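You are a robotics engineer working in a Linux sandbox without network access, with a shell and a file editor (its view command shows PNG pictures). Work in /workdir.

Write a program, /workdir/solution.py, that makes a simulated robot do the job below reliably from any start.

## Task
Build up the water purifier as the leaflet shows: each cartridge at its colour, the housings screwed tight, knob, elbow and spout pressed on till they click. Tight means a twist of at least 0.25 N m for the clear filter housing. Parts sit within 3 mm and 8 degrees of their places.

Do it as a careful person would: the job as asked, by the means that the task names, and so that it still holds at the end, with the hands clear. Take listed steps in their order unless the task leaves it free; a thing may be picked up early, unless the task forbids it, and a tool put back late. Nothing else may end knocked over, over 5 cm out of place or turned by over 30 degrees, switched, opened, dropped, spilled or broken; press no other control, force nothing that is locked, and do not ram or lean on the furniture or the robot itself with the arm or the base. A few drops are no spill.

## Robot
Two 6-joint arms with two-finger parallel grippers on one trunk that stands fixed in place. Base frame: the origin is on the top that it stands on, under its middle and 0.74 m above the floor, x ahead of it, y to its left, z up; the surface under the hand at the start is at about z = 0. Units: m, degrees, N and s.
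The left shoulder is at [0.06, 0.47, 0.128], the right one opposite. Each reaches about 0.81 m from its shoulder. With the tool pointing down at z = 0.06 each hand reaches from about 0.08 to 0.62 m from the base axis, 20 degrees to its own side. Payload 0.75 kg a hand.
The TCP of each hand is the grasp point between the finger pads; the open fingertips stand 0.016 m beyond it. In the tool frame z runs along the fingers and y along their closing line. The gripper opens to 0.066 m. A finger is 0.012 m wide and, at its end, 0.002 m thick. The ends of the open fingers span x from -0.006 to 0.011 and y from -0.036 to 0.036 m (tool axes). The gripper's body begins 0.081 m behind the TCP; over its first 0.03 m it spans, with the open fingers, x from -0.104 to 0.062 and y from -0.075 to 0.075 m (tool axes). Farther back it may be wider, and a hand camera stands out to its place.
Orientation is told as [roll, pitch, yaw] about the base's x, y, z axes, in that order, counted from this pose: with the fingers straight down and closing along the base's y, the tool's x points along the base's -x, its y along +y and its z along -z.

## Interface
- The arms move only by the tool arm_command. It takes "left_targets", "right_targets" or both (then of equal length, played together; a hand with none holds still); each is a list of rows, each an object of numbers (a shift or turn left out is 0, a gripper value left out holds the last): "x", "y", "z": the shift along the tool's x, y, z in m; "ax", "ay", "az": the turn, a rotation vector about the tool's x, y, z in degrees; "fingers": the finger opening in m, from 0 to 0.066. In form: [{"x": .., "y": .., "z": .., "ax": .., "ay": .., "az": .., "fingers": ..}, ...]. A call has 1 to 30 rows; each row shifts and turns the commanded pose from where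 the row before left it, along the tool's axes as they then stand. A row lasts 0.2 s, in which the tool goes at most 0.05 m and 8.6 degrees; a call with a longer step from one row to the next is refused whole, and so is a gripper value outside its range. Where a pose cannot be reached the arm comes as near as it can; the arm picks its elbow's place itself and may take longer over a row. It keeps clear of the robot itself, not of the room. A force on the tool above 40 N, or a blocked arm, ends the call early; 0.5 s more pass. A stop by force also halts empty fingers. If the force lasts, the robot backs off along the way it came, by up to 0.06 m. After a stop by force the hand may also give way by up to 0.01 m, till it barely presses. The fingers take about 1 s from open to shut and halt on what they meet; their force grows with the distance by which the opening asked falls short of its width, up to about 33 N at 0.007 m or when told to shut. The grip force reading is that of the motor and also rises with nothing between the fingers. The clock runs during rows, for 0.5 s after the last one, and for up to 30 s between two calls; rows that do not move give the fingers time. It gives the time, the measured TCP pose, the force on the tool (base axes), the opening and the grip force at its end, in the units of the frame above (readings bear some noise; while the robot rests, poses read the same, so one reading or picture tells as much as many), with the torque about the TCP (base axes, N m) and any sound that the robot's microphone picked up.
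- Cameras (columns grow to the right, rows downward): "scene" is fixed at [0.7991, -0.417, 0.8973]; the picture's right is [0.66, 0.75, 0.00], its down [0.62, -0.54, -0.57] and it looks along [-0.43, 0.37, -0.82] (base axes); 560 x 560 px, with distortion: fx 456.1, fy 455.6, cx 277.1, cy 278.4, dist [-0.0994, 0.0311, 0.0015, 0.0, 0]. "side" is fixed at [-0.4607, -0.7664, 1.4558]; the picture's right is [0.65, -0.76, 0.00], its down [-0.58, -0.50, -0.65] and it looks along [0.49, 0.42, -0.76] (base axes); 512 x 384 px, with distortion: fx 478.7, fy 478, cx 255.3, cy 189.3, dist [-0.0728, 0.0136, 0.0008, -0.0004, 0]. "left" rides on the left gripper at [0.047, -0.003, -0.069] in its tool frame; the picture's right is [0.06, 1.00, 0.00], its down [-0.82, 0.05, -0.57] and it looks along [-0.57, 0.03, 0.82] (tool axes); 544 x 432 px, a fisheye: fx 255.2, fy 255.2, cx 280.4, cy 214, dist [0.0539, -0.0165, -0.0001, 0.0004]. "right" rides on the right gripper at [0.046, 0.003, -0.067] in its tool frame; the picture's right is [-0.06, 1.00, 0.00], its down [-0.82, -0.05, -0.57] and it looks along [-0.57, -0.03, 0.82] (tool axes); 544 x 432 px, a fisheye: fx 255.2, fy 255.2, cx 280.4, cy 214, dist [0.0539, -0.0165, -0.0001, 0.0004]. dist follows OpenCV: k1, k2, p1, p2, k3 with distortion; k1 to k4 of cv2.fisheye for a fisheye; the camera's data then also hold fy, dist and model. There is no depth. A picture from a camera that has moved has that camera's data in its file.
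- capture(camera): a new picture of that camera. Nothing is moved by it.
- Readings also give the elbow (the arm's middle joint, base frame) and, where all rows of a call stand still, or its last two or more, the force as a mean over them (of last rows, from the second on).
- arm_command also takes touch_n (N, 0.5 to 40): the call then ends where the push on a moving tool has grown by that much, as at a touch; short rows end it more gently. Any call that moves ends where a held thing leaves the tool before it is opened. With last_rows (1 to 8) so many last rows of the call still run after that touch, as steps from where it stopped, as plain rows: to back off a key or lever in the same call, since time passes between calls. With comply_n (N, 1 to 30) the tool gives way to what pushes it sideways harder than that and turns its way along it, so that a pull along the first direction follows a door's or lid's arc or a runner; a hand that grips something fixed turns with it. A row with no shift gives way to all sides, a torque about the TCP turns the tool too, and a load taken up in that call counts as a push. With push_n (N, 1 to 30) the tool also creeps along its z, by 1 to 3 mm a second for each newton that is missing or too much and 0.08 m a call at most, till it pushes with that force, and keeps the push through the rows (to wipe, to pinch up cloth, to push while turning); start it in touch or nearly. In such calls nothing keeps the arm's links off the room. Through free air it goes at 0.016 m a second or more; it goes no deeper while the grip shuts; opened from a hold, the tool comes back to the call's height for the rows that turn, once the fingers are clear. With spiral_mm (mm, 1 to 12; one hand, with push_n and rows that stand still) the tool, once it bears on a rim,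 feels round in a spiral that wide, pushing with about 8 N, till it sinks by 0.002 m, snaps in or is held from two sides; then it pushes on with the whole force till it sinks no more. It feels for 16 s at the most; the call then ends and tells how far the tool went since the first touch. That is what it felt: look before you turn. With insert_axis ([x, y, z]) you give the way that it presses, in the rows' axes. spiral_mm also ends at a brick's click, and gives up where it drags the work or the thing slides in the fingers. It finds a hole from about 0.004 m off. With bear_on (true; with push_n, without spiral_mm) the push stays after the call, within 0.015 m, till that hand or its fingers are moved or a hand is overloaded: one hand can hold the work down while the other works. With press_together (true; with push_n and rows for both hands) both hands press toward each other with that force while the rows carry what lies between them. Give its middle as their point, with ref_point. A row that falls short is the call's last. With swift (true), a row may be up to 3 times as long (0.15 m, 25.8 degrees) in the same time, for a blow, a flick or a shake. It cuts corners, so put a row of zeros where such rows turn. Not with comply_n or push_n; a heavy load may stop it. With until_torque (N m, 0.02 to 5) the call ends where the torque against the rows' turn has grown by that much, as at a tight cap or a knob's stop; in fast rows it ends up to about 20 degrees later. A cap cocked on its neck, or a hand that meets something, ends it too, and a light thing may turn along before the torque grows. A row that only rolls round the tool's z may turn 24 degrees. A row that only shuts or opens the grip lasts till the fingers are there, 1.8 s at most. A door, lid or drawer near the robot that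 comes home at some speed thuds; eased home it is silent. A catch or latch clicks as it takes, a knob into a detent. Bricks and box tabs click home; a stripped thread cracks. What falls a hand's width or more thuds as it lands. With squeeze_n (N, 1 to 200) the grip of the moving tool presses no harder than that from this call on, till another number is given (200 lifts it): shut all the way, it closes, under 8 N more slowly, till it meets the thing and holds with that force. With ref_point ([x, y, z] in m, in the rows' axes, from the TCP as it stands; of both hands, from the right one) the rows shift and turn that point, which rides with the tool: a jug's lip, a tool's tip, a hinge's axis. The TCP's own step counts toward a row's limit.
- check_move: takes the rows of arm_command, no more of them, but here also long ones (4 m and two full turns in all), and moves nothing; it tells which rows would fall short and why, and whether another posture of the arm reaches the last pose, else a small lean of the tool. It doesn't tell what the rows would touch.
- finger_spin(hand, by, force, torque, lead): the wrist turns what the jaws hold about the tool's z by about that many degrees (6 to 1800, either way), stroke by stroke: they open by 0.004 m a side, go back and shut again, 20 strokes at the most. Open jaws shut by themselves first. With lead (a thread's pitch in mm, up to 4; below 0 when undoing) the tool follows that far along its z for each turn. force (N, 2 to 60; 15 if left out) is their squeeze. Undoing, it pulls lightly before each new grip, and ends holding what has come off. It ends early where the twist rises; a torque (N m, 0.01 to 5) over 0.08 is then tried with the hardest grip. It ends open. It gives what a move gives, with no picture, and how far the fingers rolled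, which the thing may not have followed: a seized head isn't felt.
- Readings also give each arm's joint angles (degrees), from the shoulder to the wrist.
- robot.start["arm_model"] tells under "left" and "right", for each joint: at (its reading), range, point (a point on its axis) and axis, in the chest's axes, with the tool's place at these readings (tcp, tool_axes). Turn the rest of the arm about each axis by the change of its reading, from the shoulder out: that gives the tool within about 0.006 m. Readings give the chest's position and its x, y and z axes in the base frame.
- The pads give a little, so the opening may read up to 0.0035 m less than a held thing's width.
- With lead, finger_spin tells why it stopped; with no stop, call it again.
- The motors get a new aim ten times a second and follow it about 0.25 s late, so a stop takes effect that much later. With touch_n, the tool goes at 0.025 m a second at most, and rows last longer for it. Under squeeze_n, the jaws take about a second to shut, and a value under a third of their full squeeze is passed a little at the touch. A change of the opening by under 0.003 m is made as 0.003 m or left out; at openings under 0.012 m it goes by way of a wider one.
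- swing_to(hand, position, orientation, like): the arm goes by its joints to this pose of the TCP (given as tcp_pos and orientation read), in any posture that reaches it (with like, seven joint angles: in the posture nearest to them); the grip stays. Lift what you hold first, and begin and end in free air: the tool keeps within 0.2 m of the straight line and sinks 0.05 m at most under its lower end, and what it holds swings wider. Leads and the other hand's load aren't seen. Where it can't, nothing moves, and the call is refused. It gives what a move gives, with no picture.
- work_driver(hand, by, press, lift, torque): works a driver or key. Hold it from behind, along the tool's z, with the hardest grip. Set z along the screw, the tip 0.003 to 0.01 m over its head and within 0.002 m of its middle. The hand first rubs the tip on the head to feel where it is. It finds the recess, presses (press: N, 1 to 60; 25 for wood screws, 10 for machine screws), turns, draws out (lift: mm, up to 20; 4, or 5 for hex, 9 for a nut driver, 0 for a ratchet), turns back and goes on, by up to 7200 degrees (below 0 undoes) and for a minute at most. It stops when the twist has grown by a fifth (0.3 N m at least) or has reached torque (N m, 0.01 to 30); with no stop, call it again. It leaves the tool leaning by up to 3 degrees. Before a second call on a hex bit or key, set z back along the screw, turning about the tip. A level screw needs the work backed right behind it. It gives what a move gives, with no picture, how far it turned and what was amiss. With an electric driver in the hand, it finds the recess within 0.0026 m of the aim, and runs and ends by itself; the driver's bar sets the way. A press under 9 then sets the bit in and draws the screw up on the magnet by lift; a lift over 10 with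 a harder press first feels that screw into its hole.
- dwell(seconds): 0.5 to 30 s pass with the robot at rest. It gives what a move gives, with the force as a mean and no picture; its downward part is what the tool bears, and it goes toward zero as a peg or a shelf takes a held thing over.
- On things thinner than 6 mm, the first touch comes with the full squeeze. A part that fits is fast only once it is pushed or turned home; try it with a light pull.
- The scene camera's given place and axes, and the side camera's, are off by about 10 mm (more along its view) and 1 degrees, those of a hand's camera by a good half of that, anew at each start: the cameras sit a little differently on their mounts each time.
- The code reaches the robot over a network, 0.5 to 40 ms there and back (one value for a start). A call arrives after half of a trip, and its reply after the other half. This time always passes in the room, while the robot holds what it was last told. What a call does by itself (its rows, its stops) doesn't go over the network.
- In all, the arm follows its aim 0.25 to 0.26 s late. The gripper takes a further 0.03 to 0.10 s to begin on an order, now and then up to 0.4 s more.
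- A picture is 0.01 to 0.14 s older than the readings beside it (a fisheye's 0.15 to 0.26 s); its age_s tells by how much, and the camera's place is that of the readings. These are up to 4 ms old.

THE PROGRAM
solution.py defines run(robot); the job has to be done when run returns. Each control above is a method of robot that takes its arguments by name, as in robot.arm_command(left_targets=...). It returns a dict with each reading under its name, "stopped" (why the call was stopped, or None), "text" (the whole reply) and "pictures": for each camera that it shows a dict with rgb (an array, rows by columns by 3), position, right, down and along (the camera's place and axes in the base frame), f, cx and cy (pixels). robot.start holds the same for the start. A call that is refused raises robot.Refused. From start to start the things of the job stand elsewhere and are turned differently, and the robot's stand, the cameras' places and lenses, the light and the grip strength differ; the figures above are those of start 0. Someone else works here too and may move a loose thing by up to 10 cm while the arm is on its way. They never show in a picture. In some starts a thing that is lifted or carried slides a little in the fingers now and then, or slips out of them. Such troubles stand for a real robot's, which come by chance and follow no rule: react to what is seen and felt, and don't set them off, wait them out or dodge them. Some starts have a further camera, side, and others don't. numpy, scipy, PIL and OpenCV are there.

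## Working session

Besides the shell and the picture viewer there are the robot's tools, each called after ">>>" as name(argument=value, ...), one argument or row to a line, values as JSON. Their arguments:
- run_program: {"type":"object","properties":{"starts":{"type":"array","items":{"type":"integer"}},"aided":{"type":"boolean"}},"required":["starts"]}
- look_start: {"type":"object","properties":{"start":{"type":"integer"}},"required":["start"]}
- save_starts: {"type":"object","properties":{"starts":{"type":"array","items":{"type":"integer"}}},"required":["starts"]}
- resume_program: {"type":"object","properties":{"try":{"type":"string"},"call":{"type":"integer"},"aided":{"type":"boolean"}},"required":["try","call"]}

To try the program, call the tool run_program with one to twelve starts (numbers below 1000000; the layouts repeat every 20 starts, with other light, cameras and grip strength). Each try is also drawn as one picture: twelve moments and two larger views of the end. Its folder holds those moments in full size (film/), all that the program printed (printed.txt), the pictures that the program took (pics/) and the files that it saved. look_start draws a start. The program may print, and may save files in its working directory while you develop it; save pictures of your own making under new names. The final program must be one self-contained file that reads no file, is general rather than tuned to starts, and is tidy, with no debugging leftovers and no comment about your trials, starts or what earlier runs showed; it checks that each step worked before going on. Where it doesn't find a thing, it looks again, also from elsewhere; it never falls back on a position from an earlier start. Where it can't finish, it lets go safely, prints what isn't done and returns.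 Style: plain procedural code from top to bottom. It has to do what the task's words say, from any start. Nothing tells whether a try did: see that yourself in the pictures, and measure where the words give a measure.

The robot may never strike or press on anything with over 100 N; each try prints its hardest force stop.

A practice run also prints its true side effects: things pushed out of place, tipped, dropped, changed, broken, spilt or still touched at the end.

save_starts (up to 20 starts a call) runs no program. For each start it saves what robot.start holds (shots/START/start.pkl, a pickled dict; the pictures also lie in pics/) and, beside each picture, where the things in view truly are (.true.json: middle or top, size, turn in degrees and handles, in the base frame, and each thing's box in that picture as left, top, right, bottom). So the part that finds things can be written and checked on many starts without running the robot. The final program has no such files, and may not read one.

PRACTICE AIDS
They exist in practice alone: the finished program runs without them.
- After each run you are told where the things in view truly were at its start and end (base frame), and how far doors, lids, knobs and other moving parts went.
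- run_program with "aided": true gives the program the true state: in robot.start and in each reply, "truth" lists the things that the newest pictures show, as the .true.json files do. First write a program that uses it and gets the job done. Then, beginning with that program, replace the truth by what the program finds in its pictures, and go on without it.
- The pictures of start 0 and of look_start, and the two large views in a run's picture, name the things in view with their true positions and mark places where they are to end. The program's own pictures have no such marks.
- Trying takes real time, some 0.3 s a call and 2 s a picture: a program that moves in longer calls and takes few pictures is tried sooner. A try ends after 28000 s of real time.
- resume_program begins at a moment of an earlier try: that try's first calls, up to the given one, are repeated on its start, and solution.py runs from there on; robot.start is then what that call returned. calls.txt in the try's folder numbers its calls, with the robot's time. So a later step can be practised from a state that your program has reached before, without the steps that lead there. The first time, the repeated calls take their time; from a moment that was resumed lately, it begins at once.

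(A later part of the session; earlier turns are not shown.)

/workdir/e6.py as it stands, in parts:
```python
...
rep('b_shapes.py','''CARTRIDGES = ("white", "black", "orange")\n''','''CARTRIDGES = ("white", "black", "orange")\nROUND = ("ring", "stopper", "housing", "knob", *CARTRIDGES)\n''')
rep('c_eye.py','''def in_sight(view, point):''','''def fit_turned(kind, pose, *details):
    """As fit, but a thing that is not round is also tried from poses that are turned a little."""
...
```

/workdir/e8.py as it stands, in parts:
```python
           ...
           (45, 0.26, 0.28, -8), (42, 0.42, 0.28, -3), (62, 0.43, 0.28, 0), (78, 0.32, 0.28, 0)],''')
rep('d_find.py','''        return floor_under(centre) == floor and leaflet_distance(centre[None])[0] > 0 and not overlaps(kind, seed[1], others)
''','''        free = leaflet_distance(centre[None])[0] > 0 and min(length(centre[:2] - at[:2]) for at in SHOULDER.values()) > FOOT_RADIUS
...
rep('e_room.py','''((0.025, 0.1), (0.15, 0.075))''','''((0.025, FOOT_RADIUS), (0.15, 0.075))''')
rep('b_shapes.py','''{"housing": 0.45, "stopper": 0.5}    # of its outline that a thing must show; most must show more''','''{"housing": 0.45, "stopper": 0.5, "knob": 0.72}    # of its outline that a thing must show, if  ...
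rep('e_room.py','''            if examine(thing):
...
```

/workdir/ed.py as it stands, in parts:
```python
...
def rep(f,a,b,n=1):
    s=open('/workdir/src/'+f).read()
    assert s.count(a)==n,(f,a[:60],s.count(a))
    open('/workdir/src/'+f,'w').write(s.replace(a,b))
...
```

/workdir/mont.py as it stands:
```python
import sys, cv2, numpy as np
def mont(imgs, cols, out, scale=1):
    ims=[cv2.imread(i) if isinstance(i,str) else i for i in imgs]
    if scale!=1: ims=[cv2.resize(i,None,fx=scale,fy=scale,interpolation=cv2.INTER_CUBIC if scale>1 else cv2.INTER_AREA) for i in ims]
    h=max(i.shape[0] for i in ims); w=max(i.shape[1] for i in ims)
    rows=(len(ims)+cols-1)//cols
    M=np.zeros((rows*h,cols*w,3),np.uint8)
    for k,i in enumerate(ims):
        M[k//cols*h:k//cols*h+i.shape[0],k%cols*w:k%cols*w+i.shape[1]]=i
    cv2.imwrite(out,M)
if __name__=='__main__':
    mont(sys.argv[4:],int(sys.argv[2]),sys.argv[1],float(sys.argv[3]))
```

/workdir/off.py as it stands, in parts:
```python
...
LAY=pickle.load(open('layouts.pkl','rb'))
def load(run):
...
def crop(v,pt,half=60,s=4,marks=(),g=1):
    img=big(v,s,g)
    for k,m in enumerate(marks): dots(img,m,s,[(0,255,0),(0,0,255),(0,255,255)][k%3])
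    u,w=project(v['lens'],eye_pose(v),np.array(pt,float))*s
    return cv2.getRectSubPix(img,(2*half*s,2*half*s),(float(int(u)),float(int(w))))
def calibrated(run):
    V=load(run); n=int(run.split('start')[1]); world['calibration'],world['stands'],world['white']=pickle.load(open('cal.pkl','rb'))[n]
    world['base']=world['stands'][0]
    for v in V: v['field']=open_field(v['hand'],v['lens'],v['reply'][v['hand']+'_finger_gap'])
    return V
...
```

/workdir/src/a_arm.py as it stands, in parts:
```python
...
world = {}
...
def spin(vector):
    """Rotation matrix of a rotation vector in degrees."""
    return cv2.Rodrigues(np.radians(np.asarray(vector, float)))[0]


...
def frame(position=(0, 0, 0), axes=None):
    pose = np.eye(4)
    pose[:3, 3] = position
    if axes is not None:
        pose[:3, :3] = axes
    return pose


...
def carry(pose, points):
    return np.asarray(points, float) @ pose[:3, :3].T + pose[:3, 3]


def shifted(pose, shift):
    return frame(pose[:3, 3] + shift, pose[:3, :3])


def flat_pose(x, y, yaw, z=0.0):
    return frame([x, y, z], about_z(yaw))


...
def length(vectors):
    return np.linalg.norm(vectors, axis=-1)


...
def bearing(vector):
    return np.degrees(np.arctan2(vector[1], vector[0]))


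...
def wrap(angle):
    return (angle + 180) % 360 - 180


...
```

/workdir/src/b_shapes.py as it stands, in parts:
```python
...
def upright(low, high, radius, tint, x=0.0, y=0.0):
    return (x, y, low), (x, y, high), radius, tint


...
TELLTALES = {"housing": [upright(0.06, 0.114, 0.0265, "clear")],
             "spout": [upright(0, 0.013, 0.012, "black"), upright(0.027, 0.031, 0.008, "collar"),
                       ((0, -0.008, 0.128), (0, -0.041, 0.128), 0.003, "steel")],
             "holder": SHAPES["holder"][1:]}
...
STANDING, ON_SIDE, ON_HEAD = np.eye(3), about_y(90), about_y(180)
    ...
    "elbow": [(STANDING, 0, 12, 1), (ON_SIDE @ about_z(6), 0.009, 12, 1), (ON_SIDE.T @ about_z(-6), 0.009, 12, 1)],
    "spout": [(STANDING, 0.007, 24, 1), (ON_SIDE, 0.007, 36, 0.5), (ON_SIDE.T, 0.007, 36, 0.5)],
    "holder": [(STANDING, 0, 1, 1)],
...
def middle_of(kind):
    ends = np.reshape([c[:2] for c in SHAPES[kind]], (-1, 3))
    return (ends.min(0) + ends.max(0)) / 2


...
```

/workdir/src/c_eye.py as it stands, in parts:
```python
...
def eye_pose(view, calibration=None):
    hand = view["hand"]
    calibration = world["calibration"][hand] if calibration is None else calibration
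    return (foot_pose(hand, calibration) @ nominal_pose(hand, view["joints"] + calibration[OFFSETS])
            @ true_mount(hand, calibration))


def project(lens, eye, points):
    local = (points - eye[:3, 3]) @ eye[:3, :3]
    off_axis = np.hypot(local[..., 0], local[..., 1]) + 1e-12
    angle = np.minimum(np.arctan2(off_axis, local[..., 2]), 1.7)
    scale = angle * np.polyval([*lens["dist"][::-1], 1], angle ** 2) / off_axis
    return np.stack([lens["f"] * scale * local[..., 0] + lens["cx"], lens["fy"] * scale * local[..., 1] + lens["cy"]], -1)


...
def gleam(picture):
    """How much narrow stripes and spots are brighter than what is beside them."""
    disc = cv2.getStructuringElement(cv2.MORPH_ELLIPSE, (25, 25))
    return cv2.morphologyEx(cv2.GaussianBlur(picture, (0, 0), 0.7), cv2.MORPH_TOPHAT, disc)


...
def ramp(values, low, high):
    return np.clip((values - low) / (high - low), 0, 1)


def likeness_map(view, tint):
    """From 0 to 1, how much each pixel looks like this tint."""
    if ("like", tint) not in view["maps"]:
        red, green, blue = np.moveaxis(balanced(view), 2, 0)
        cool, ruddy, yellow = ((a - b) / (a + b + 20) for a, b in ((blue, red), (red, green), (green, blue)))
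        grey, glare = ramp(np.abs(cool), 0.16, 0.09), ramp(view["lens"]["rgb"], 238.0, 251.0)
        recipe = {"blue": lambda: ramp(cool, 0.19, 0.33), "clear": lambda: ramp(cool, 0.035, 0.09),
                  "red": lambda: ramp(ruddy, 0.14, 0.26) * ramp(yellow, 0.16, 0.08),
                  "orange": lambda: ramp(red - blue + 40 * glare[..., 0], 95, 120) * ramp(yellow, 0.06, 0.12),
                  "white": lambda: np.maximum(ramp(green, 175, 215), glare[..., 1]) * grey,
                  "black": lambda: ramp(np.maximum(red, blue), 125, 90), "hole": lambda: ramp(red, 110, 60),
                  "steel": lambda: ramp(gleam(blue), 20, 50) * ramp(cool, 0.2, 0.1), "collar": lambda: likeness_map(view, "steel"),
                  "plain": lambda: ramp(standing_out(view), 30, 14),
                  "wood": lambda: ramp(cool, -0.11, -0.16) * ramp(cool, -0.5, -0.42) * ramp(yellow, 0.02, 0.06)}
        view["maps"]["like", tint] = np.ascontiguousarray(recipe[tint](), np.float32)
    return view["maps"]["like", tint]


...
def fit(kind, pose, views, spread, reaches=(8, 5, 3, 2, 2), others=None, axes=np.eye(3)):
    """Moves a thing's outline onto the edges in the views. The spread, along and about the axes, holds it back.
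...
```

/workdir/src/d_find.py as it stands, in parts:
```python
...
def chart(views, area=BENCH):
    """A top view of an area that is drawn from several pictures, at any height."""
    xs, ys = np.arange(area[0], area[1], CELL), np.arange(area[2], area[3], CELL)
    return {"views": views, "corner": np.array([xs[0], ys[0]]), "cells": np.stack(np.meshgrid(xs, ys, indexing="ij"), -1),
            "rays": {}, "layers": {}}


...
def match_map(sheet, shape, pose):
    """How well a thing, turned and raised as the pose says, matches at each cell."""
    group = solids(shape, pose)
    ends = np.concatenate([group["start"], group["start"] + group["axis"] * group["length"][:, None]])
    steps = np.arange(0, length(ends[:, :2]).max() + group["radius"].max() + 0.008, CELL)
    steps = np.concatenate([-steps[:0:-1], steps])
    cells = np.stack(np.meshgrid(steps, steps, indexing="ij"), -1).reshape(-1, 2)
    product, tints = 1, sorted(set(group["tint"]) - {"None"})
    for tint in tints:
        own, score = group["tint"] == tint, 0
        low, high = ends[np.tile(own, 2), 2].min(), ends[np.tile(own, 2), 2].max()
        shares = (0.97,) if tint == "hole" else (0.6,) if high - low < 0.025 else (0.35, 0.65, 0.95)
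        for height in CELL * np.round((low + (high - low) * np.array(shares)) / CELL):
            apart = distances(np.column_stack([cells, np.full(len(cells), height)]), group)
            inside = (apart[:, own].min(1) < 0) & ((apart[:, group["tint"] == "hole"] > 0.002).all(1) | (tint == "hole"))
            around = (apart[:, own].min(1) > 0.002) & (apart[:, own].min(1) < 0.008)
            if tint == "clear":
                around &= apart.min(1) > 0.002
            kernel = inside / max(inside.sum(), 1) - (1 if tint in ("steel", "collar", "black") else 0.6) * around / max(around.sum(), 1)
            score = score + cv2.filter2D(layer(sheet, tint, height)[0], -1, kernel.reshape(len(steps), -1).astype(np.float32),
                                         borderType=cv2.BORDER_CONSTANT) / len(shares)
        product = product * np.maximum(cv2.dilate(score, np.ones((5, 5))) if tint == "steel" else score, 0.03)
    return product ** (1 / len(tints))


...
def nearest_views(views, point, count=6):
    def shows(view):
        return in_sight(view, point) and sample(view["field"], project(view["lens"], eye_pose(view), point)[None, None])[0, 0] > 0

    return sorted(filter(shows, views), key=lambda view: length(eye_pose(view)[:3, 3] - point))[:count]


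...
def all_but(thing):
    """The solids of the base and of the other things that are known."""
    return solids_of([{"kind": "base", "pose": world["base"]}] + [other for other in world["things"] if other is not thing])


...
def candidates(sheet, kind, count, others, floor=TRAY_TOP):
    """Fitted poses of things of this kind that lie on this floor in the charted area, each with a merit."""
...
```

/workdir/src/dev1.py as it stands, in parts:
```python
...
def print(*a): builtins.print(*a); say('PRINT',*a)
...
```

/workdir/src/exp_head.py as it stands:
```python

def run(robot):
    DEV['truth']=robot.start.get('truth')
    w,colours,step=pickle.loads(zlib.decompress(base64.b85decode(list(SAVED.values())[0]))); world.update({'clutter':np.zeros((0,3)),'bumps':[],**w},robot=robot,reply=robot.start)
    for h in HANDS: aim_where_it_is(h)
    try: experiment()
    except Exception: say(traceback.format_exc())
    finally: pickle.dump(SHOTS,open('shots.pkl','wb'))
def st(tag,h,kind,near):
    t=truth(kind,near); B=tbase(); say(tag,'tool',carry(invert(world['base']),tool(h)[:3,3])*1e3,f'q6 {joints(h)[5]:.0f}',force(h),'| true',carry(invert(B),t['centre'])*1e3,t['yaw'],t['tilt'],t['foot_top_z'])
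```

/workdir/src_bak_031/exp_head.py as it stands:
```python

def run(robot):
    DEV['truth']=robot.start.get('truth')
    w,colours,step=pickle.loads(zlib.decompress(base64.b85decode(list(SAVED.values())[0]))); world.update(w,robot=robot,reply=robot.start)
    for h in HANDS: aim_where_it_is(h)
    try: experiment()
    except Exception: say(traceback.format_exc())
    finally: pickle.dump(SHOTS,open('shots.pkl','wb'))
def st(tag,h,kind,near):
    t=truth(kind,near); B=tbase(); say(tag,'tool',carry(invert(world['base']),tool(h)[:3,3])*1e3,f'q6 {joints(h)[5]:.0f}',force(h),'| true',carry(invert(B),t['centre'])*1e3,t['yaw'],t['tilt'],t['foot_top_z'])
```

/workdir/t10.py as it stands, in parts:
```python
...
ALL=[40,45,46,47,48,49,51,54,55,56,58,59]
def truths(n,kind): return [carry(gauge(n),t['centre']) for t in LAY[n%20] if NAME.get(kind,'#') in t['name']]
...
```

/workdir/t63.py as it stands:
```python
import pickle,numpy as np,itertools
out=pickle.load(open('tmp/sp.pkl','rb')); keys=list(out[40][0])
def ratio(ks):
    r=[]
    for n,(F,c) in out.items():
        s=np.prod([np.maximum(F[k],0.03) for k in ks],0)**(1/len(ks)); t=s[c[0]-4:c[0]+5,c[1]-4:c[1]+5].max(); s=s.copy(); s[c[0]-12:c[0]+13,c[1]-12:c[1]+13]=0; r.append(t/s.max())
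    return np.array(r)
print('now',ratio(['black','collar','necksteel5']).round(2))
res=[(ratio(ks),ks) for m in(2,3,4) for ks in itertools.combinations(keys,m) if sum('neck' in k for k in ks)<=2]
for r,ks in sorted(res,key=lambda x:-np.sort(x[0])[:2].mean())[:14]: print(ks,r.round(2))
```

```bash
cd /workdir && cat t62.py; cat t61.py; cat ed.py; cat build.py; python3 t63.py
```

```text
from off import *
from t10 import truths,ALL
def extra(v):
    pic=np.clip(balanced(v)*0.8,0,255).astype(np.uint8); d=cv2.GaussianBlur(pic.astype(np.float32)-cv2.medianBlur(pic,31),(0,0),0.8)
    m=np.abs(d[...,1])+1.5*np.abs(d[...,2]-d[...,0]); red,green,blue=np.moveaxis(balanced(v),2,0); cool=(blue-red)/(blue+red+20)
    v['maps']['like','thin']=(ramp(m,10,30)*ramp(cool,0.12,0.05)).astype(np.float32)
    v['maps']['like','odd']=(ramp(standing_out(v),10,30)*ramp(cool,0.12,0.05)).astype(np.float32)
    v['maps']['like','dim']=(ramp(-d[...,1],10,35)*ramp(np.abs(cool),0.2,0.1)).astype(np.float32)
def kern(sh,tint,h,cyl,w=1.0):
    steps=np.arange(-30,31)*CELL; cells=np.stack(np.meshgrid(steps,steps,indexing='ij'),-1).reshape(-1,2)
    a=distances(np.column_stack([cells,np.full(len(cells),h)]),cyl).min(1); ins=a<0; ar=(a>0.002)&(a<0.008)
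    return cv2.filter2D(layer(sh,tint,h)[0],-1,(ins/ins.sum()-w*ar/ar.sum()).reshape(61,61).astype(np.float32),borderType=cv2.BORDER_CONSTANT)
D=lambda s,k=5:cv2.dilate(s,np.ones((k,k)))
out={}
for n in ALL:
    V=calibrated(f'runs/021_start{n}'); S=[v for v in V if v['tag']=='survey']
    for v in S: extra(v)
    sp=[t for t in LAY[n%20] if 'spout' in t['name']][0]; p=truths(n,'spout')[0]
    P=flat_pose(0,0,sp['yaw'],0.011); foot=p-P[:3,:3]@middle_of('spout'); sh=chart(S); F={}
    I=np.eye(4); col=lambda r:solids([upright(0,1,r,None)],I)
    F['black']=kern(sh,'black',0.018,col(0.012)); F['dim']=kern(sh,'dim',0.016,col(0.012)); F['collar']=kern(sh,'steel',0.04,col(0.008))
    for t in('thin','odd','dim'):
        F['tube'+t]=np.mean([D(kern(sh,t,h,col(0.0045)),k) for h,k in((0.06,3),(0.08,3),(0.1,5))],0)
    for t in('thin','odd','steel'):
        for k in(5,7):
            F[f'neck{t}{k}']=np.max([D(kern(sh,t,0.138 if t=='steel' else 0.136,solids([((0,-.008,.137),(0,-.041,.137),.0035 if t=='steel' else .0047,None)],flat_pose(0,0,a))),k) for a in range(0,360,15)],0)
    out[n]=F,np.round((foot[:2]-sh['corner'])/CELL).astype(int)
pickle.dump(out,open('tmp/sp.pkl','wb'))
from off import *
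from t10 import truths
ims=[]
for n in (49,54,58,40):
    V=calibrated(f'runs/021_start{n}'); S=[v for v in V if v['tag']=='survey']
    w=pickle.load(open(f'tmp/w{n}.pkl','rb')); world.update(w); world.update(decoys=[],fitted=[])
    world['things']=[t for t in w['things'] if t['kind'] not in('spout','knob')]
    p=truths(n,'spout')[0]; sp=[t for t in LAY[n%20] if 'spout' in t['name']][0]
    P=flat_pose(0,0,sp['yaw'],0.011); P=shifted(P,(p-carry(P,middle_of('spout')))*[1,1,0])
    sh=chart(S); cell=np.round((p[:2]-sh['corner'])/CELL).astype(int)
    Q=shifted(P,-p*[1,1,0])
    sc=[match_map(sh,[c],Q)[cell[0]-3:cell[0]+4,cell[1]-3:cell[1]+4].max() for c in TELLTALES['spout']]
    poses=[flat_pose(0,0,a,0.011) for a in range(0,360,15)]; poses=[shifted(q,-(q[:3,:3]@middle_of('spout'))*[1,1,0]) for q in poses]
    seeds=peaks(sh,[match_map(sh,TELLTALES['spout'],q) for q in poses])
    views=nearest_views(S,p); r=fit('spout',P,views,[0.01,0.01,0.002,2.7,2.7,25],(6,4,3,2),all_but(None))
    print(n,np.round(sc,2),[(k,round(float(s),2),round(np.hypot(x-p[0],y-p[1])*1e3),a*15) for k,(s,x,y,a) in enumerate(seeds) if np.hypot(x-p[0],y-p[1])<0.05],[round(float(s[0]),2) for s in seeds[:6]],round(r['share'],2),overlaps('spout',P,all_but(None)))
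    for v in views[:6]:
        ims.append(crop(v,p*[1,1,0.6],80,2,[project(v['lens'],eye_pose(v),carry(P,[(0,0,0.006),(0,0,0.03),(0,-0.025,0.128)]))]))
mont(ims,6,'m.png')
import sys
def rep(f,a,b,n=1):
    s=open('/workdir/src/'+f).read()
    assert s.count(a)==n,(f,a[:60],s.count(a))
    open('/workdir/src/'+f,'w').write(s.replace(a,b))
def redef(f,name,new):
    import re
    s=open('/workdir/src/'+f).read()
    m=re.search(r'^def '+name+r'\(.*?(?=^\S|\Z)',s,re.S|re.M) if False else None
    i=s.index('\ndef '+name+'(')+1
    m=re.search(r'\n\n\n|\n*\Z',s[i:])
    j=i+m.start()
    new=new.strip('\n')
    if new: s=s[:i]+new+s[j:]
    else: s=s[:i-3]+s[j:]
    open('/workdir/src/'+f,'w').write(s)
import sys,glob,base64,re
src=''.join(open(f).read() for f in sorted(glob.glob('/workdir/src/[a-z]_*.py')))
if sys.argv[1]!='final':
    saved={re.search(r'w_([\d.]+)\.pkz',f)[1]:base64.b85encode(open(f,'rb').read()).decode() for f in sys.argv[2:]}
    src+=open('/workdir/src/dev1.py').read()+f'LAST_STEP={int(sys.argv[1])}\nSAVED={saved!r}\n'
import os
if os.environ.get('EXP'): src+=open('/workdir/src/exp_head.py').read()+open(os.environ['EXP']).read()
compile(src,'s','exec'); open('/workdir/solution.py','w').write(src); print(len(src),src.count('\n'))
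now [1.31 1.55 1.24 1.24 1.19 0.55 1.31 0.94 1.29 1.19 1.29 1.12]
('black', 'collar', 'tubedim') [1.51 1.36 1.58 1.4  1.54 1.02 1.59 1.31 1.64 1.38 1.57 1.55]
('black', 'collar', 'tubedim', 'neckthin5') [1.35 1.53 1.61 1.34 1.5  0.94 1.62 1.27 1.68 1.33 1.6  1.53]
('black', 'collar', 'tubedim', 'neckthin7') [1.35 1.47 1.58 1.33 1.47 0.93 1.62 1.24 1.68 1.33 1.59 1.46]
('collar', 'tubedim') [1.11 1.31 1.22 1.52 1.43 1.13 1.29 1.05 1.53 1.37 1.24 1.48]
('black', 'dim', 'collar', 'tubedim') [1.53 1.17 1.48 1.29 1.51 0.93 1.41 1.28 1.46 1.15 1.54 1.42]
('collar', 'tubedim', 'neckthin5') [1.18 1.45 1.25 1.42 1.35 0.96 1.33 1.11 1.6  1.27 1.3  1.09]
('black', 'collar', 'tubeodd', 'tubedim') [1.38 1.25 1.46 1.4  1.35 0.94 1.56 1.09 1.5  1.32 1.47 1.54]
('black', 'collar', 'tubethin', 'tubedim') [1.46 1.31 1.45 1.41 1.36 0.94 1.47 1.08 1.46 1.34 1.56 1.46]
('collar', 'tubedim', 'neckthin7') [1.16 1.38 1.21 1.42 1.37 0.94 1.32 1.07 1.59 1.28 1.3  1.09]
('black', 'collar', 'tubedim', 'necksteel7') [1.4  1.55 1.64 1.47 1.42 0.82 1.55 1.18 1.72 1.41 1.71 1.49]
('black', 'collar', 'tubedim', 'necksteel5') [1.39 1.56 1.61 1.46 1.41 0.8  1.54 1.19 1.69 1.33 1.67 1.51]
('black', 'collar', 'tubedim', 'neckodd5') [1.37 1.51 1.51 1.22 1.46 0.79 1.61 1.18 1.67 1.22 1.61 1.34]
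('black', 'collar', 'tubedim', 'neckodd7') [1.37 1.43 1.53 1.22 1.46 0.8  1.61 1.16 1.67 1.23 1.61 1.34]
('dim', 'collar', 'tubedim', 'necksteel5') [1.29 1.26 1.36 1.13 1.3  0.94 1.28 1.01 1.38 0.98 1.18 1.33]
```

```bash
cd /workdir && cat > e9.py <<'EOF'
from ed import *
rep('b_shapes.py','''upright(0.027, 0.031, 0.008, "collar"),
                       ((0, -0.008''','''upright(0.027, 0.031, 0.008, "collar"),
                       upright(0.026, 0.092, 0.0045, "dim"), ((0, -0.008''')
rep('c_eye.py','''                  "plain": lambda:''','''                  "dim": lambda: ramp(gleam(-green), 25, 60) * ramp(np.abs(cool), 0.2, 0.1),
                  "plain": lambda:''')
rep('d_find.py','''            kernel = inside / max(inside.sum(), 1) - (1 if tint in ("steel", "collar", "black") else 0.6) * around / max(around.sum(), 1)
''','''            contrast = 1 if tint in ("steel", "collar", "dim", "black") else 0.6
            kernel = inside / max(inside.sum(), 1) - contrast * around / max(around.sum(), 1)
''')
rep('d_find.py','''if tint == "steel" else score''','''if tint in ("steel", "dim") else score''')
EOF
python3 e9.py && python3 build.py 15 && cat off.py | head -40 && cat > t64.py <<'EOF'
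from off import *
from t10 import truths,ALL
from multiprocessing import Pool
def go(n):
    V=calibrated(f'runs/021_start{n}'); S=[v for v in V if v['tag']=='survey']
    w=pickle.load(open(f'tmp/w{n}.pkl','rb')); world.update(w); world.update(decoys=[],fitted=[])
    world['things']=[t for t in w['things'] if t['kind'] not in('spout','knob')]
    p=truths(n,'spout')[0]; sh=chart(S)
    C=sorted(candidates(sh,'spout',1,all_but(None)),key=lambda c:-c['merit'])
    sp=[t for t in LAY[n%20] if 'spout' in t['name']][0]
    return f"{n} "+' '.join(f"{c['rank']}:{c['merit']:.3f}/{c['share']:.2f}"+(f"*{wrap(bearing(c['pose'][:,0])-sp['yaw']):.0f}" if length((c['pivot']-p)[:2])<0.03 else '') for c in C[:6])
with Pool(4) as P:
    for l in P.imap(go,ALL): print(l,flush=True)
EOF
nproc; time python3 t64.py
```

```text
111811 2189
import pickle,sys,time,glob,numpy as np,cv2
np.set_printoptions(suppress=True,linewidth=200,precision=3)
from mont import mont
exec(''.join(open(f).read() for f in sorted(glob.glob('src/[a-z]_*.py'))))
LAY=pickle.load(open('layouts.pkl','rb'))
def load(run):
    S=pickle.load(open(run+'/shots.pkl','rb')); V=[]
    world.update(calibration={h:np.zeros(17) for h in HANDS},aim={},mount={},sightings=[],heard=[],things=[],fitted=[],held={},white={h:np.ones(3) for h in HANDS},casts={h:[np.ones(3)] for h in HANDS})
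    for s in S:
        h=s['hand']; p=dict(s['pic']); p['rgb']=cv2.imdecode(p['rgb'],1); world['reply']=s['reply']
        if h not in world['mount']: world['mount'][h]=mount_of(h,p)
        v=view_of(h,p); v.update(tag=s['tag'],truth=s['truth'],reply=s['reply']); V.append(v)
    world['white']={h:colour_cast([v for v in V if v['hand']==h and v['tag']=='survey']) for h in HANDS}
    return V
def big(v,s=2,g=1): return cv2.resize(((v['lens']['rgb'][...,::-1]/255.)**g*255).astype(np.uint8),None,fx=s,fy=s,interpolation=cv2.INTER_CUBIC)
def dots(img,uv,s,col=(0,255,0),r=1):
    for u,v in np.asarray(uv).reshape(-1,2):
        if abs(u)<3000 and abs(v)<3000: cv2.circle(img,(int(round((u+.5)*s-.5)),int(round((v+.5)*s-.5))),r,col,-1)
def crop(v,pt,half=60,s=4,marks=(),g=1):
    img=big(v,s,g)
    for k,m in enumerate(marks): dots(img,m,s,[(0,255,0),(0,0,255),(0,255,255)][k%3])
    u,w=project(v['lens'],eye_pose(v),np.array(pt,float))*s
    return cv2.getRectSubPix(img,(2*half*s,2*half*s),(float(int(u)),float(int(w))))
def calibrated(run):
    V=load(run); n=int(run.split('start')[1]); world['calibration'],world['stands'],world['white']=pickle.load(open('cal.pkl','rb'))[n]
    world['base']=world['stands'][0]
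    for v in V: v['field']=open_field(v['hand'],v['lens'],v['reply'][v['hand']+'_finger_gap'])
    return V
def plane(v,pose,xr,yr,res,g=1,grid=10):
    xs,ys=np.arange(*xr,res),np.arange(*yr,res); G=np.stack(np.meshgrid(xs,ys),-1); P=carry(pose,np.concatenate([G,0*G[...,:1]],-1)*1e-3)
    uv=project(v['lens'],eye_pose(v),P).astype(np.float32); im=cv2.remap(((v['lens']['rgb'][...,::-1]/255.)**g*255).astype(np.uint8),uv[...,0],uv[...,1],cv2.INTER_CUBIC)
    if grid:
        for x in range(int(np.ceil(xr[0]/grid))*grid,xr[1],grid):
            for y in range(int(np.ceil(yr[0]/grid))*grid,yr[1],grid):
                cv2.circle(im,(int((x-xr[0])/res),int((y-yr[0])/res)),2 if x==0 or y==0 else 1,(0,0,255) if x==0 or y==0 else (0,255,255) if x%(5*grid)==0 or y%(5*grid)==0 else (0,255,0),-1)
    return im
def cols(a,b): return np.column_stack([a,b,np.cross(a,b)]).astype(float)
def oldload(run):
    V=[]
    for tag,h,d,last in pickle.load(open(run+'/log.pkl','rb')):
2
40 0:0.260/0.73*1 0:0.152/0.52 0:0.138/0.49 0:0.116/0.50 0:0.103/0.47 2:0.094/0.53
45 0:0.313/0.80*-0 0:0.157/0.55 0:0.133/0.54 0:0.131/0.49 2:0.097/0.54 0:0.091/0.37
46 0:0.306/0.78*0 0:0.159/0.52 0:0.158/0.55 0:0.149/0.52 0:0.089/0.39 2:0.086/0.47
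47 0:0.297/0.80*-0 0:0.163/0.55 0:0.159/0.56 0:0.146/0.57 2:0.095/0.56 0:0.093/0.42
48 0:0.293/0.76*0 0:0.133/0.51 2:0.096/0.51 0:0.095/0.40 0:0.085/0.41 1:0.081/0.54
49 0:0.100/0.45 0:0.091/0.43 0:0.090/0.44 0:0.089/0.45 0:0.086/0.38*-25 2:0.083/0.41
51 0:0.295/0.79*-0 0:0.163/0.55 0:0.145/0.52 0:0.133/0.50 0:0.116/0.49*59 1:0.101/0.47
54 0:0.160/0.51*-44 0:0.126/0.49 0:0.111/0.48 0:0.111/0.49 0:0.104/0.43 2:0.094/0.54
55 0:0.299/0.81*0 0:0.157/0.62 0:0.109/0.44*-79 0:0.106/0.51 0:0.093/0.40 2:0.091/0.53
56 0:0.247/0.71*4 0:0.132/0.47*64 0:0.118/0.51 0:0.105/0.41 0:0.103/0.44 0:0.101/0.39
58 0:0.315/0.80*-1 0:0.149/0.52 0:0.111/0.48 0:0.102/0.44 2:0.094/0.37 0:0.094/0.40
59 0:0.311/0.81*-0 0:0.158/0.52 0:0.128/0.48 0:0.113/0.45 0:0.108/0.44 2:0.087/0.50
real	0m44.021s
user	1m24.287s
sys	0m1.935s
```

```bash
cd /workdir && cat > t65.py <<'EOF'
from off import *
from t10 import truths,ALL
ims=[]
for n in (49,54):
    V=calibrated(f'runs/021_start{n}'); S=[v for v in V if v['tag']=='survey']
    w=pickle.load(open(f'tmp/w{n}.pkl','rb')); world.update(w); world.update(decoys=[],fitted=[])
    world['things']=[t for t in w['things'] if t['kind'] not in('spout','knob')]
    p=truths(n,'spout')[0]; sh=chart(S); others=all_but(None)
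    C=sorted(candidates(sh,'spout',1,others),key=lambda c:-c['merit'])
    sp=[t for t in LAY[n%20] if 'spout' in t['name']][0]
    for c in C[:5]:
        if c['rank']: continue
        views=nearest_views(S,c['pivot'])
        R=[fit('spout',flat_pose(*c['pose'][:2,3],a,0.011),views,[0.01,0.01,0.002,2.7,2.7,25],(6,4,3,2),others) for a in range(0,360,20)]
        print(n,round(length((c['pivot']-p)[:2])*1e3),sp['yaw'],np.array([r['share'] for r in R]).round(2))
    P=flat_pose(0,0,sp['yaw'],0.011); P=shifted(P,(p-carry(P,middle_of('spout')))*[1,1,0])
    for v in nearest_views(S,p)[:6]:
        ims.append(crop(v,p*[1,1,0.9],70,2,[project(v['lens'],eye_pose(v),carry(P,[(0,0,0.006),(0,0,0.03),(0,-0.025,0.128)]))]))
mont(ims,6,'m.png')
EOF
python3 t65.py
```

```text
49 40 -90.0 [0.48 0.41 0.42 0.44 0.45 0.43 0.47 0.49 0.45 0.52 0.52 0.52 0.42 0.62 0.54 0.47 0.44 0.41]
49 624 -90.0 [0.43 0.42 0.39 0.4  0.39 0.41 0.42 0.42 0.41 0.41 0.39 0.41 0.45 0.39 0.36 0.36 0.38 0.44]
49 386 -90.0 [0.47 0.47 0.44 0.45 0.45 0.5  0.53 0.55 0.47 0.46 0.44 0.42 0.43 0.44 0.45 0.41 0.45 0.46]
49 394 -90.0 [0.48 0.45 0.42 0.44 0.44 0.51 0.51 0.53 0.48 0.46 0.43 0.42 0.44 0.44 0.45 0.4  0.46 0.48]
49 10 -90.0 [0.49 0.54 0.51 0.49 0.48 0.5  0.51 0.48 0.46 0.47 0.45 0.48 0.47 0.52 0.53 0.51 0.51 0.48]
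54 17 -90.0 [0.48 0.49 0.43 0.5  0.52 0.42 0.44 0.52 0.49 0.5  0.52 0.52 0.53 0.56 0.59 0.51 0.44 0.42]
54 44 -90.0 [0.47 0.51 0.47 0.51 0.53 0.46 0.43 0.53 0.51 0.5  0.52 0.54 0.53 0.55 0.59 0.5  0.47 0.43]
54 35 -90.0 [0.46 0.48 0.45 0.51 0.55 0.53 0.53 0.5  0.5  0.5  0.54 0.52 0.5  0.55 0.64 0.48 0.47 0.44]
54 649 -90.0 [0.46 0.48 0.47 0.45 0.47 0.42 0.43 0.51 0.47 0.48 0.53 0.53 0.5  0.52 0.52 0.51 0.49 0.53]
54 600 -90.0 [0.43 0.4  0.37 0.37 0.43 0.48 0.42 0.43 0.49 0.48 0.49 0.5  0.52 0.53 0.45 0.46 0.46 0.47]
```

View /workdir/m.png

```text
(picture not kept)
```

```bash
cd /workdir && cat > t65.py <<'EOF'
from off import *
from t10 import truths,ALL
for n in (49,54,56):
    V=calibrated(f'runs/021_start{n}'); S=[v for v in V if v['tag']=='survey']
    w=pickle.load(open(f'tmp/w{n}.pkl','rb')); world.update(w); world.update(decoys=[],fitted=[])
    world['things']=[t for t in w['things'] if t['kind'] not in('spout','knob')]
    p=truths(n,'spout')[0]; others=all_but(None)
    sp=[t for t in LAY[n%20] if 'spout' in t['name']][0]; print(sp)
    P=flat_pose(0,0,sp['yaw'],0.011); P=shifted(P,(p-carry(P,middle_of('spout')))*[1,1,0])
    views=nearest_views(S,p)
    R=[(fit('spout',frame(P[:3,3]+[dx,dy,0],spin([a,b,0])@P[:3,:3]),views,[0.01,0.01,0.002,5,5,25],(6,4,3,2),others)) for a in(-5,0,5) for b in(-5,0,5) for dx,dy in [(-b*0.0012,a*0.0012)]]
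    r=max(R,key=lambda r:r['share']); print(n,np.array([r['share'] for r in R]).round(2),r['pose'][:3,2].round(3),(r['pose'][:3,3]-P[:3,3])*1e3,bearing(r['pose'][:,0]))
EOF
python3 t65.py
```

```text
{'name': 'swan neck spout', 'centre': [0.359, -0.255, 0.076], 'size': [0.018, 0.063, 0.13], 'yaw': -90.0, 'tilt': 3, 'foot_top_z': [0.009, 0.143], 'box': [-20, 123, 41, 182]}
49 [0.61 0.64 0.37 0.62 0.65 0.48 0.63 0.58 0.45] [-0.054 -0.008  0.998] [ 1.667  0.329 -0.495] -89.69901797002085
{'name': 'swan neck spout', 'centre': [0.359, -0.155, 0.076], 'size': [0.018, 0.063, 0.13], 'yaw': -90.0, 'tilt': 3, 'foot_top_z': [0.009, 0.143], 'box': [-21, 146, 31, 187]}
54 [0.71 0.64 0.47 0.74 0.68 0.51 0.73 0.54 0.49] [-0.05  -0.003  0.999] [-0.596  0.659 -0.464] -90.24905593038666
{'name': 'swan neck spout', 'centre': [0.286, -0.304, 0.076], 'size': [0.018, 0.063, 0.13], 'yaw': -85.0, 'tilt': 3, 'foot_top_z': [0.009, 0.143], 'box': [-17, 69, 57, 147]}
56 [0.81 0.52 0.44 0.81 0.83 0.56 0.81 0.82 0.49] [-0.06  -0.002  0.998] [ 2.355 -0.856  0.102] -85.00396864202838
```

```bash
cd /workdir && python3 -c "
import pickle
L=pickle.load(open('layouts.pkl','rb'))
print([[t['tilt'] for t in L[n] if 'spout' in t['name']] for n in range(20)])" && python3 - <<'EOF'
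import sys; sys.path.insert(0,'/workdir')
from ed import *
rep('b_shapes.py','''"spout": [(STANDING, 0.007, 24, 1),''','''"spout": [(spin([2.5, 0, 0]), 0.007, 24, 1),''')
EOF
python3 t64.py
```

```text
[[3], [3], [3], [3], [3], [3], [3], [3], [3], [3], [3], [3], [3], [3], [3], [3], [3], [3], [3], [3]]
40 0:0.293/0.72*1 0:0.151/0.50 0:0.142/0.48 0:0.110/0.47 0:0.103/0.47 0:0.103/0.46
45 0:0.336/0.80*-0 0:0.129/0.50 0:0.121/0.48 2:0.097/0.54 0:0.095/0.40 0:0.089/0.36
46 0:0.338/0.80*0 0:0.167/0.50 0:0.128/0.48 0:0.123/0.48 0:0.120/0.48 0:0.086/0.39
47 0:0.331/0.82*-0 0:0.149/0.54 0:0.135/0.47 0:0.109/0.43 2:0.095/0.56 0:0.094/0.43
48 0:0.312/0.75*0 0:0.129/0.48 0:0.105/0.48*-56 2:0.096/0.51 0:0.088/0.40 0:0.083/0.39
49 0:0.112/0.47*-28 2:0.083/0.41 0:0.083/0.39 0:0.082/0.39 0:0.080/0.37 0:0.080/0.39
51 0:0.321/0.80*-0 0:0.147/0.50 0:0.141/0.50 0:0.104/0.46 1:0.101/0.47 2:0.093/0.51
54 0:0.227/0.70*-0 0:0.129/0.47 0:0.116/0.45*53 0:0.116/0.50 0:0.104/0.44 2:0.094/0.54
55 0:0.322/0.82*0 0:0.141/0.54 0:0.115/0.49 0:0.111/0.49 2:0.091/0.53 0:0.086/0.39
56 0:0.319/0.82*-0 0:0.137/0.49 0:0.116/0.45 0:0.115/0.46 0:0.110/0.46 0:0.109/0.47
58 0:0.343/0.82*-1 0:0.139/0.50 0:0.107/0.45 0:0.106/0.42 2:0.094/0.37 2:0.089/0.41
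59 0:0.338/0.82*-0 0:0.166/0.56*61 0:0.131/0.46 0:0.110/0.40 0:0.109/0.43 2:0.087/0.50
```

```bash
cd /workdir && python3 build.py 15 && cat src/dev1.py && df -h /workdir | tail -1
```

```text
111820 2189

# ======== development only ========
import pickle, time, traceback, builtins, base64, zlib
np.set_printoptions(suppress=True,linewidth=220,precision=1)
OUT=open('out.txt','w'); DEV={'truth':None,'n':0}; SHOTS=[]
def now(): return world['reply'].get('time_s',0)
def say(*a): builtins.print(f'{now():6.1f}',*a,file=OUT,flush=True)
def print(*a): builtins.print(*a); say('PRINT',*a)
NAME={'base':'base','black':'black filter','holder':'#'}
def truth(kind,near=None):
    T=[t for t in DEV['truth'] or [] if NAME.get(kind,kind) in t['name']]
    if T and near is not None: return min(T,key=lambda t:length(np.array(t['centre'])-near))
    return T[0] if T else None
def tbase():
    b=truth('base')
    if b: DEV['base']=flat_pose(*b['centre'][:2],b['yaw'])
    return DEV.get('base')
def tilt(p): return np.degrees(np.arccos(np.clip(p[2,2],-1,1)))
def cmp(kind,pose):
    c=carry(pose,middle_of(kind)); s=f'{kind} {c*1e3} y{bearing(pose[:,0]):.0f} t{tilt(pose):.0f}'
    B=tbase()
    if B is not None:
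        g=world['base'][:3,3]-B[:3,3]; t=truth(kind,c-g)
        if t: s+=f" | err {(c-g-t['centre'])*1e3} y{t['yaw']} t{t['tilt']}"
    return s
def onb(kind,pose):
    c=carry(pose,middle_of(kind)); s=f'onbase {carry(invert(world["base"]),c)*1e3} t{tilt(pose):.1f}'; B=tbase()
    if B is not None:
        t=truth(kind,c)
        if t: s+=f" | true {carry(invert(B),t['centre'])*1e3} y{wrap(t['yaw']-bearing(B[:,0])):.0f} t{t['tilt']} z{t['foot_top_z']}"
    return s
def force(h): r=world['reply']; return f"F{r[h+'_contact_force']} T{r[h+'_wrist_torque']} g{r[h+'_finger_gap']}"
def after(name,fn):
    old=globals()[name]
    def new(*a,**k):
        r=old(*a,**k)
        try: fn(r,*a,**k)
        except Exception: say('LOGERR',name,traceback.format_exc()[-300:])
        return r
    globals()[name]=new
def before(name,fn):
    old=globals()[name]
    def new(*a,**k):
        fn(*a,**k); return old(*a,**k)
    globals()[name]=new
def _call(r,name,**k):
    DEV['n']+=1
    if r.get('truth'): DEV['truth']=r['truth']
    if r['stopped'] or r.get('heard'): say('  !',name,(r['stopped'] or '')[:110],r.get('heard') or '')
    if 'spiral_mm' in k: say('  spiral',r['text'][-260:].replace('\n',' '))
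    if 'short' in r['text'] or 'reach' in r['text']: say('  text',[l for l in r['text'].split('\n') if 'short' in l or 'reach' in l][0][:200])
after('call',_call)
def _look(v,h):
    v['id']=len(SHOTS); SHOTS.append(dict(hand=h,joints=v['joints'],gap=finger_gap(h),time=now(),pic={k:x for k,x in v['lens'].items() if k!='rgb'},truth=DEV['truth'],
       state=pickle.dumps({k:world.get(k) for k in('calibration','mount','white','base','things','fitted','held','leaflet','wanted','decoys','begun')})))
after('look',_look)
FITS=[]
def _fit(r,kind,*a,**k): FITS.append((kind,round(r['share'],2),r['support']))
after('fit',_fit)
def bcmp():
    B=tbase(); b=world['base']
    return f"base {b[:2,3]*1e3} {bearing(b[:,0]):.1f}"+(f" | true {B[:2,3]*1e3} {bearing(B[:,0]):.0f}" if B is not None else '')
after('calibrate',lambda s:say('calibrated',len(world['sightings']),f'rms {np.sqrt(np.mean(s.fun[34:]**2)):.2f}',bcmp()))
after('search',lambda r,v:say('search',f'#{v[0]["id"]}',*[f"{t['kind'][:4]}{t['rank']}:{t['merit']:.2f}@{centre_of(t)[:2]*1e3//1}" for t in world['things']]))
after('choose_places',lambda r:say('places',r[0]*1e3,r[1][:2,3]*1e3,round(bearing(r[1][:,0]))))
after('plan_drag',lambda r,p:say('drag plan',len(r[1]),len(p)-1))
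after('drag',lambda r,*a:say('dragged',bcmp()))
after('seek_base',lambda r:say('seek',bcmp()))
after('read_labels',lambda r,v:say('labels',r))
after('examine',lambda r,t:say(' examine',f'#{len(SHOTS)-2}',r,cmp(t['kind'],t['pose']),f"share {t.get('share',0):.2f}",t.get('racked') or '',FITS[-5:] if not r else ''))
after('plan',lambda l,t,g:say(' plan',l['hand'],f"cost {l['cost']:.1f} final {l['final']} tilts",*[round(180-tilt(l[k]@l['grasp']['pose'])) for k in('before','after')],'point',l['grasp']['point']*1e3))
after('pick',lambda r,t,l:say(' picked',f'#{len(SHOTS)-1}',FITS[-1],cmp(t['kind'],load_of(l['hand'])['pose']),'g',finger_gap(l['hand'])))
def _rl0(h,v,b): DEV['ih']=world['held'][h]['in_hand'].copy()
def _rl(r,h,v,bb):
    l=load_of(h); a,b=DEV['ih'],world['held'][h]['in_hand']; m=middle_of(l['kind'])
    say('  load',f'#{v["id"]}',[f[1:] for f in FITS[-7 if bb else -3:] if f[0]==l['kind']][-1 if l['kind']=='ring' else 0:],'d',(carry(b,m)-carry(a,m))*1e3,spin_of(b[:3,:3]@a[:3,:3].T))
before('refit_load',_rl0); after('refit_load',_rl)
def _rb0(v,o=None): DEV['b0']=world['base'].copy()
before('refit_base',_rb0)
after('refit_base',lambda r,v,o=None:say('  base',f'#{v["id"]}',FITS[-1][1:],FITS[-1][1] and round(FITS[-1][2]/FITS[-1][1]),'d',(r['pose'][:3,3]-DEV['b0'][:3,3])*1e3,f"{wrap(bearing(r['pose'][:,0])-bearing(DEV['b0'][:,0])):.1f}"))
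def lcmp(h): l=load_of(h); return onb(l['kind'],l['pose'])
after('line_up',lambda g,l,a=0:say(' lined up',lcmp(l['hand'])))
after('feel_down',lambda r,h,g,w:say('  felt',f'{r*1e3:.1f} wanted {w*1e3:.1f}',(carry(tool(h),foot_of(h))-carry(g,foot_of(h)))[:2]*1e3,force(h)) if r>=w else None)
after('note_clutter',lambda r,s,t:say('  holders',[(centre_of(t)*1e3).round().tolist() for t in world['things'] if t['kind']=='holder']) if t['kind'] in SNAPS else None)
after('lower',lambda g,l:say(' lowered',lcmp(l['hand']),force(l['hand'])))
after('bear_down',lambda r,h,g,p,f:say('  bear',f,(carry(tool(h),p)-carry(g,p))*1e3,force(h),(truth(world['begun'],carry(g,p)) or {}).get('foot_top_z')))
after('release',lambda t,h:say(' released',onb(t['kind'],t['pose'])))
def _cmd(r,rows,**k):
    for h,R in rows.items():
        if set(R[0])<={'az','z'} and R[0] and (len(R)==1 or r['stopped']): say('  twist',f'{joints(h)[5]:.1f} z{tool(h)[2,3]*1e3:.1f}',force(h),(truth('housing',tool(h)[:3,3]) or {}).get('foot_top_z'))
after('command',_cmd)
after('screw_tight',lambda h,t,s:say(' screwed',onb('housing',world['base']@s),bcmp()))
after('thread_holds',lambda r,h:say('  thread',r,f'z{tool(h)[2,3]*1e3:.1f}',force(h),(truth('housing',tool(h)[:3,3]) or {}).get('foot_top_z')))
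after('twist',lambda r,h,k:say('  stroke',r,k,f'{joints(h)[5]:.1f} z{tool(h)[2,3]*1e3:.1f}',force(h),(truth('housing',tool(h)[:3,3]) or {}).get('foot_top_z')))
after('push_home',lambda h,t,s:say(' pushed',onb(t['kind'],world['base']@s)))
ATTEMPTS=5
after('turn_in',lambda r,s,t:say('  turn',round(r,1),onb(t['kind'],t['pose'])) if t['kind'] not in ROUND else None)
after('sits_in',lambda r,k,p,s,h:say('  sits',r,(carry(invert(s)@p,middle_of(k))-middle_of(k))*1e3,spin_of((invert(s)@p)[:3,:3]) if k not in ROUND else round(tilt(p))) if length(p[:3,3]-s[:3,3])<0.03 else None)
after('confirm',lambda r,h,t,s,*a:say(' CONFIRMED' if not a else ' placed',r,FITS[-1],onb(t['kind'],t['pose'])))
def snapshot(tag):
    w={k:v for k,v in world.items() if k not in('robot','reply','sheet')}
    if 'sheet' in world:
        s=world['sheet']; w['sheet']=dict(cells=s['cells'].astype(np.float32),views=[],rays={0:[],1:[]},layers={k:tuple(np.round(x,1) for x in layer(s,k[0],k[1]*CELL)) for k in(('plain',1),('wood',0))}); drop_maps(s['views'])
    open(f'w_{now():.1f}.pkz','wb').write(zlib.compress(pickle.dumps((w,DEV.get('colours'),DEV.get('step',0)))))
def _build(name,kind,seat):
    say('=====',name,f'cpu {time.process_time():.0f} calls {DEV["n"]} pics {len(SHOTS)}'); snapshot(name); DEV['step']=DEV.get('step',0)+1
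    if DEV['step']>LAST_STEP: raise Trouble('dev stop')
before('build_on',_build)
after('prepare',lambda c:DEV.update(colours=c))
real_run=run
def run(robot):
    global begin,prepare,steps
    DEV['truth']=robot.start.get('truth'); key=min(SAVED,key=lambda k:abs(float(k)-robot.start['time_s'])) if SAVED and robot.start['time_s']>50 else None
    if key in SAVED:
        w,colours,step=pickle.loads(zlib.decompress(base64.b85decode(SAVED[key]))); DEV.update(colours=colours,step=step); all_steps=steps
        begin=lambda robot:world.update({'clutter':np.zeros((0,3)),**w},robot=robot,reply=robot.start); prepare=lambda:colours; steps=lambda c:all_steps(c)[step:]
    try: real_run(robot)
    except Exception: say(traceback.format_exc()); raise
    finally:
        say('END',f'cpu {time.process_time():.0f} calls {DEV["n"]} pics {len(SHOTS)}'); pickle.dump(SHOTS,open('shots.pkl','wb'))
/dev/vda        252G  2.4G   79G   3% /
```

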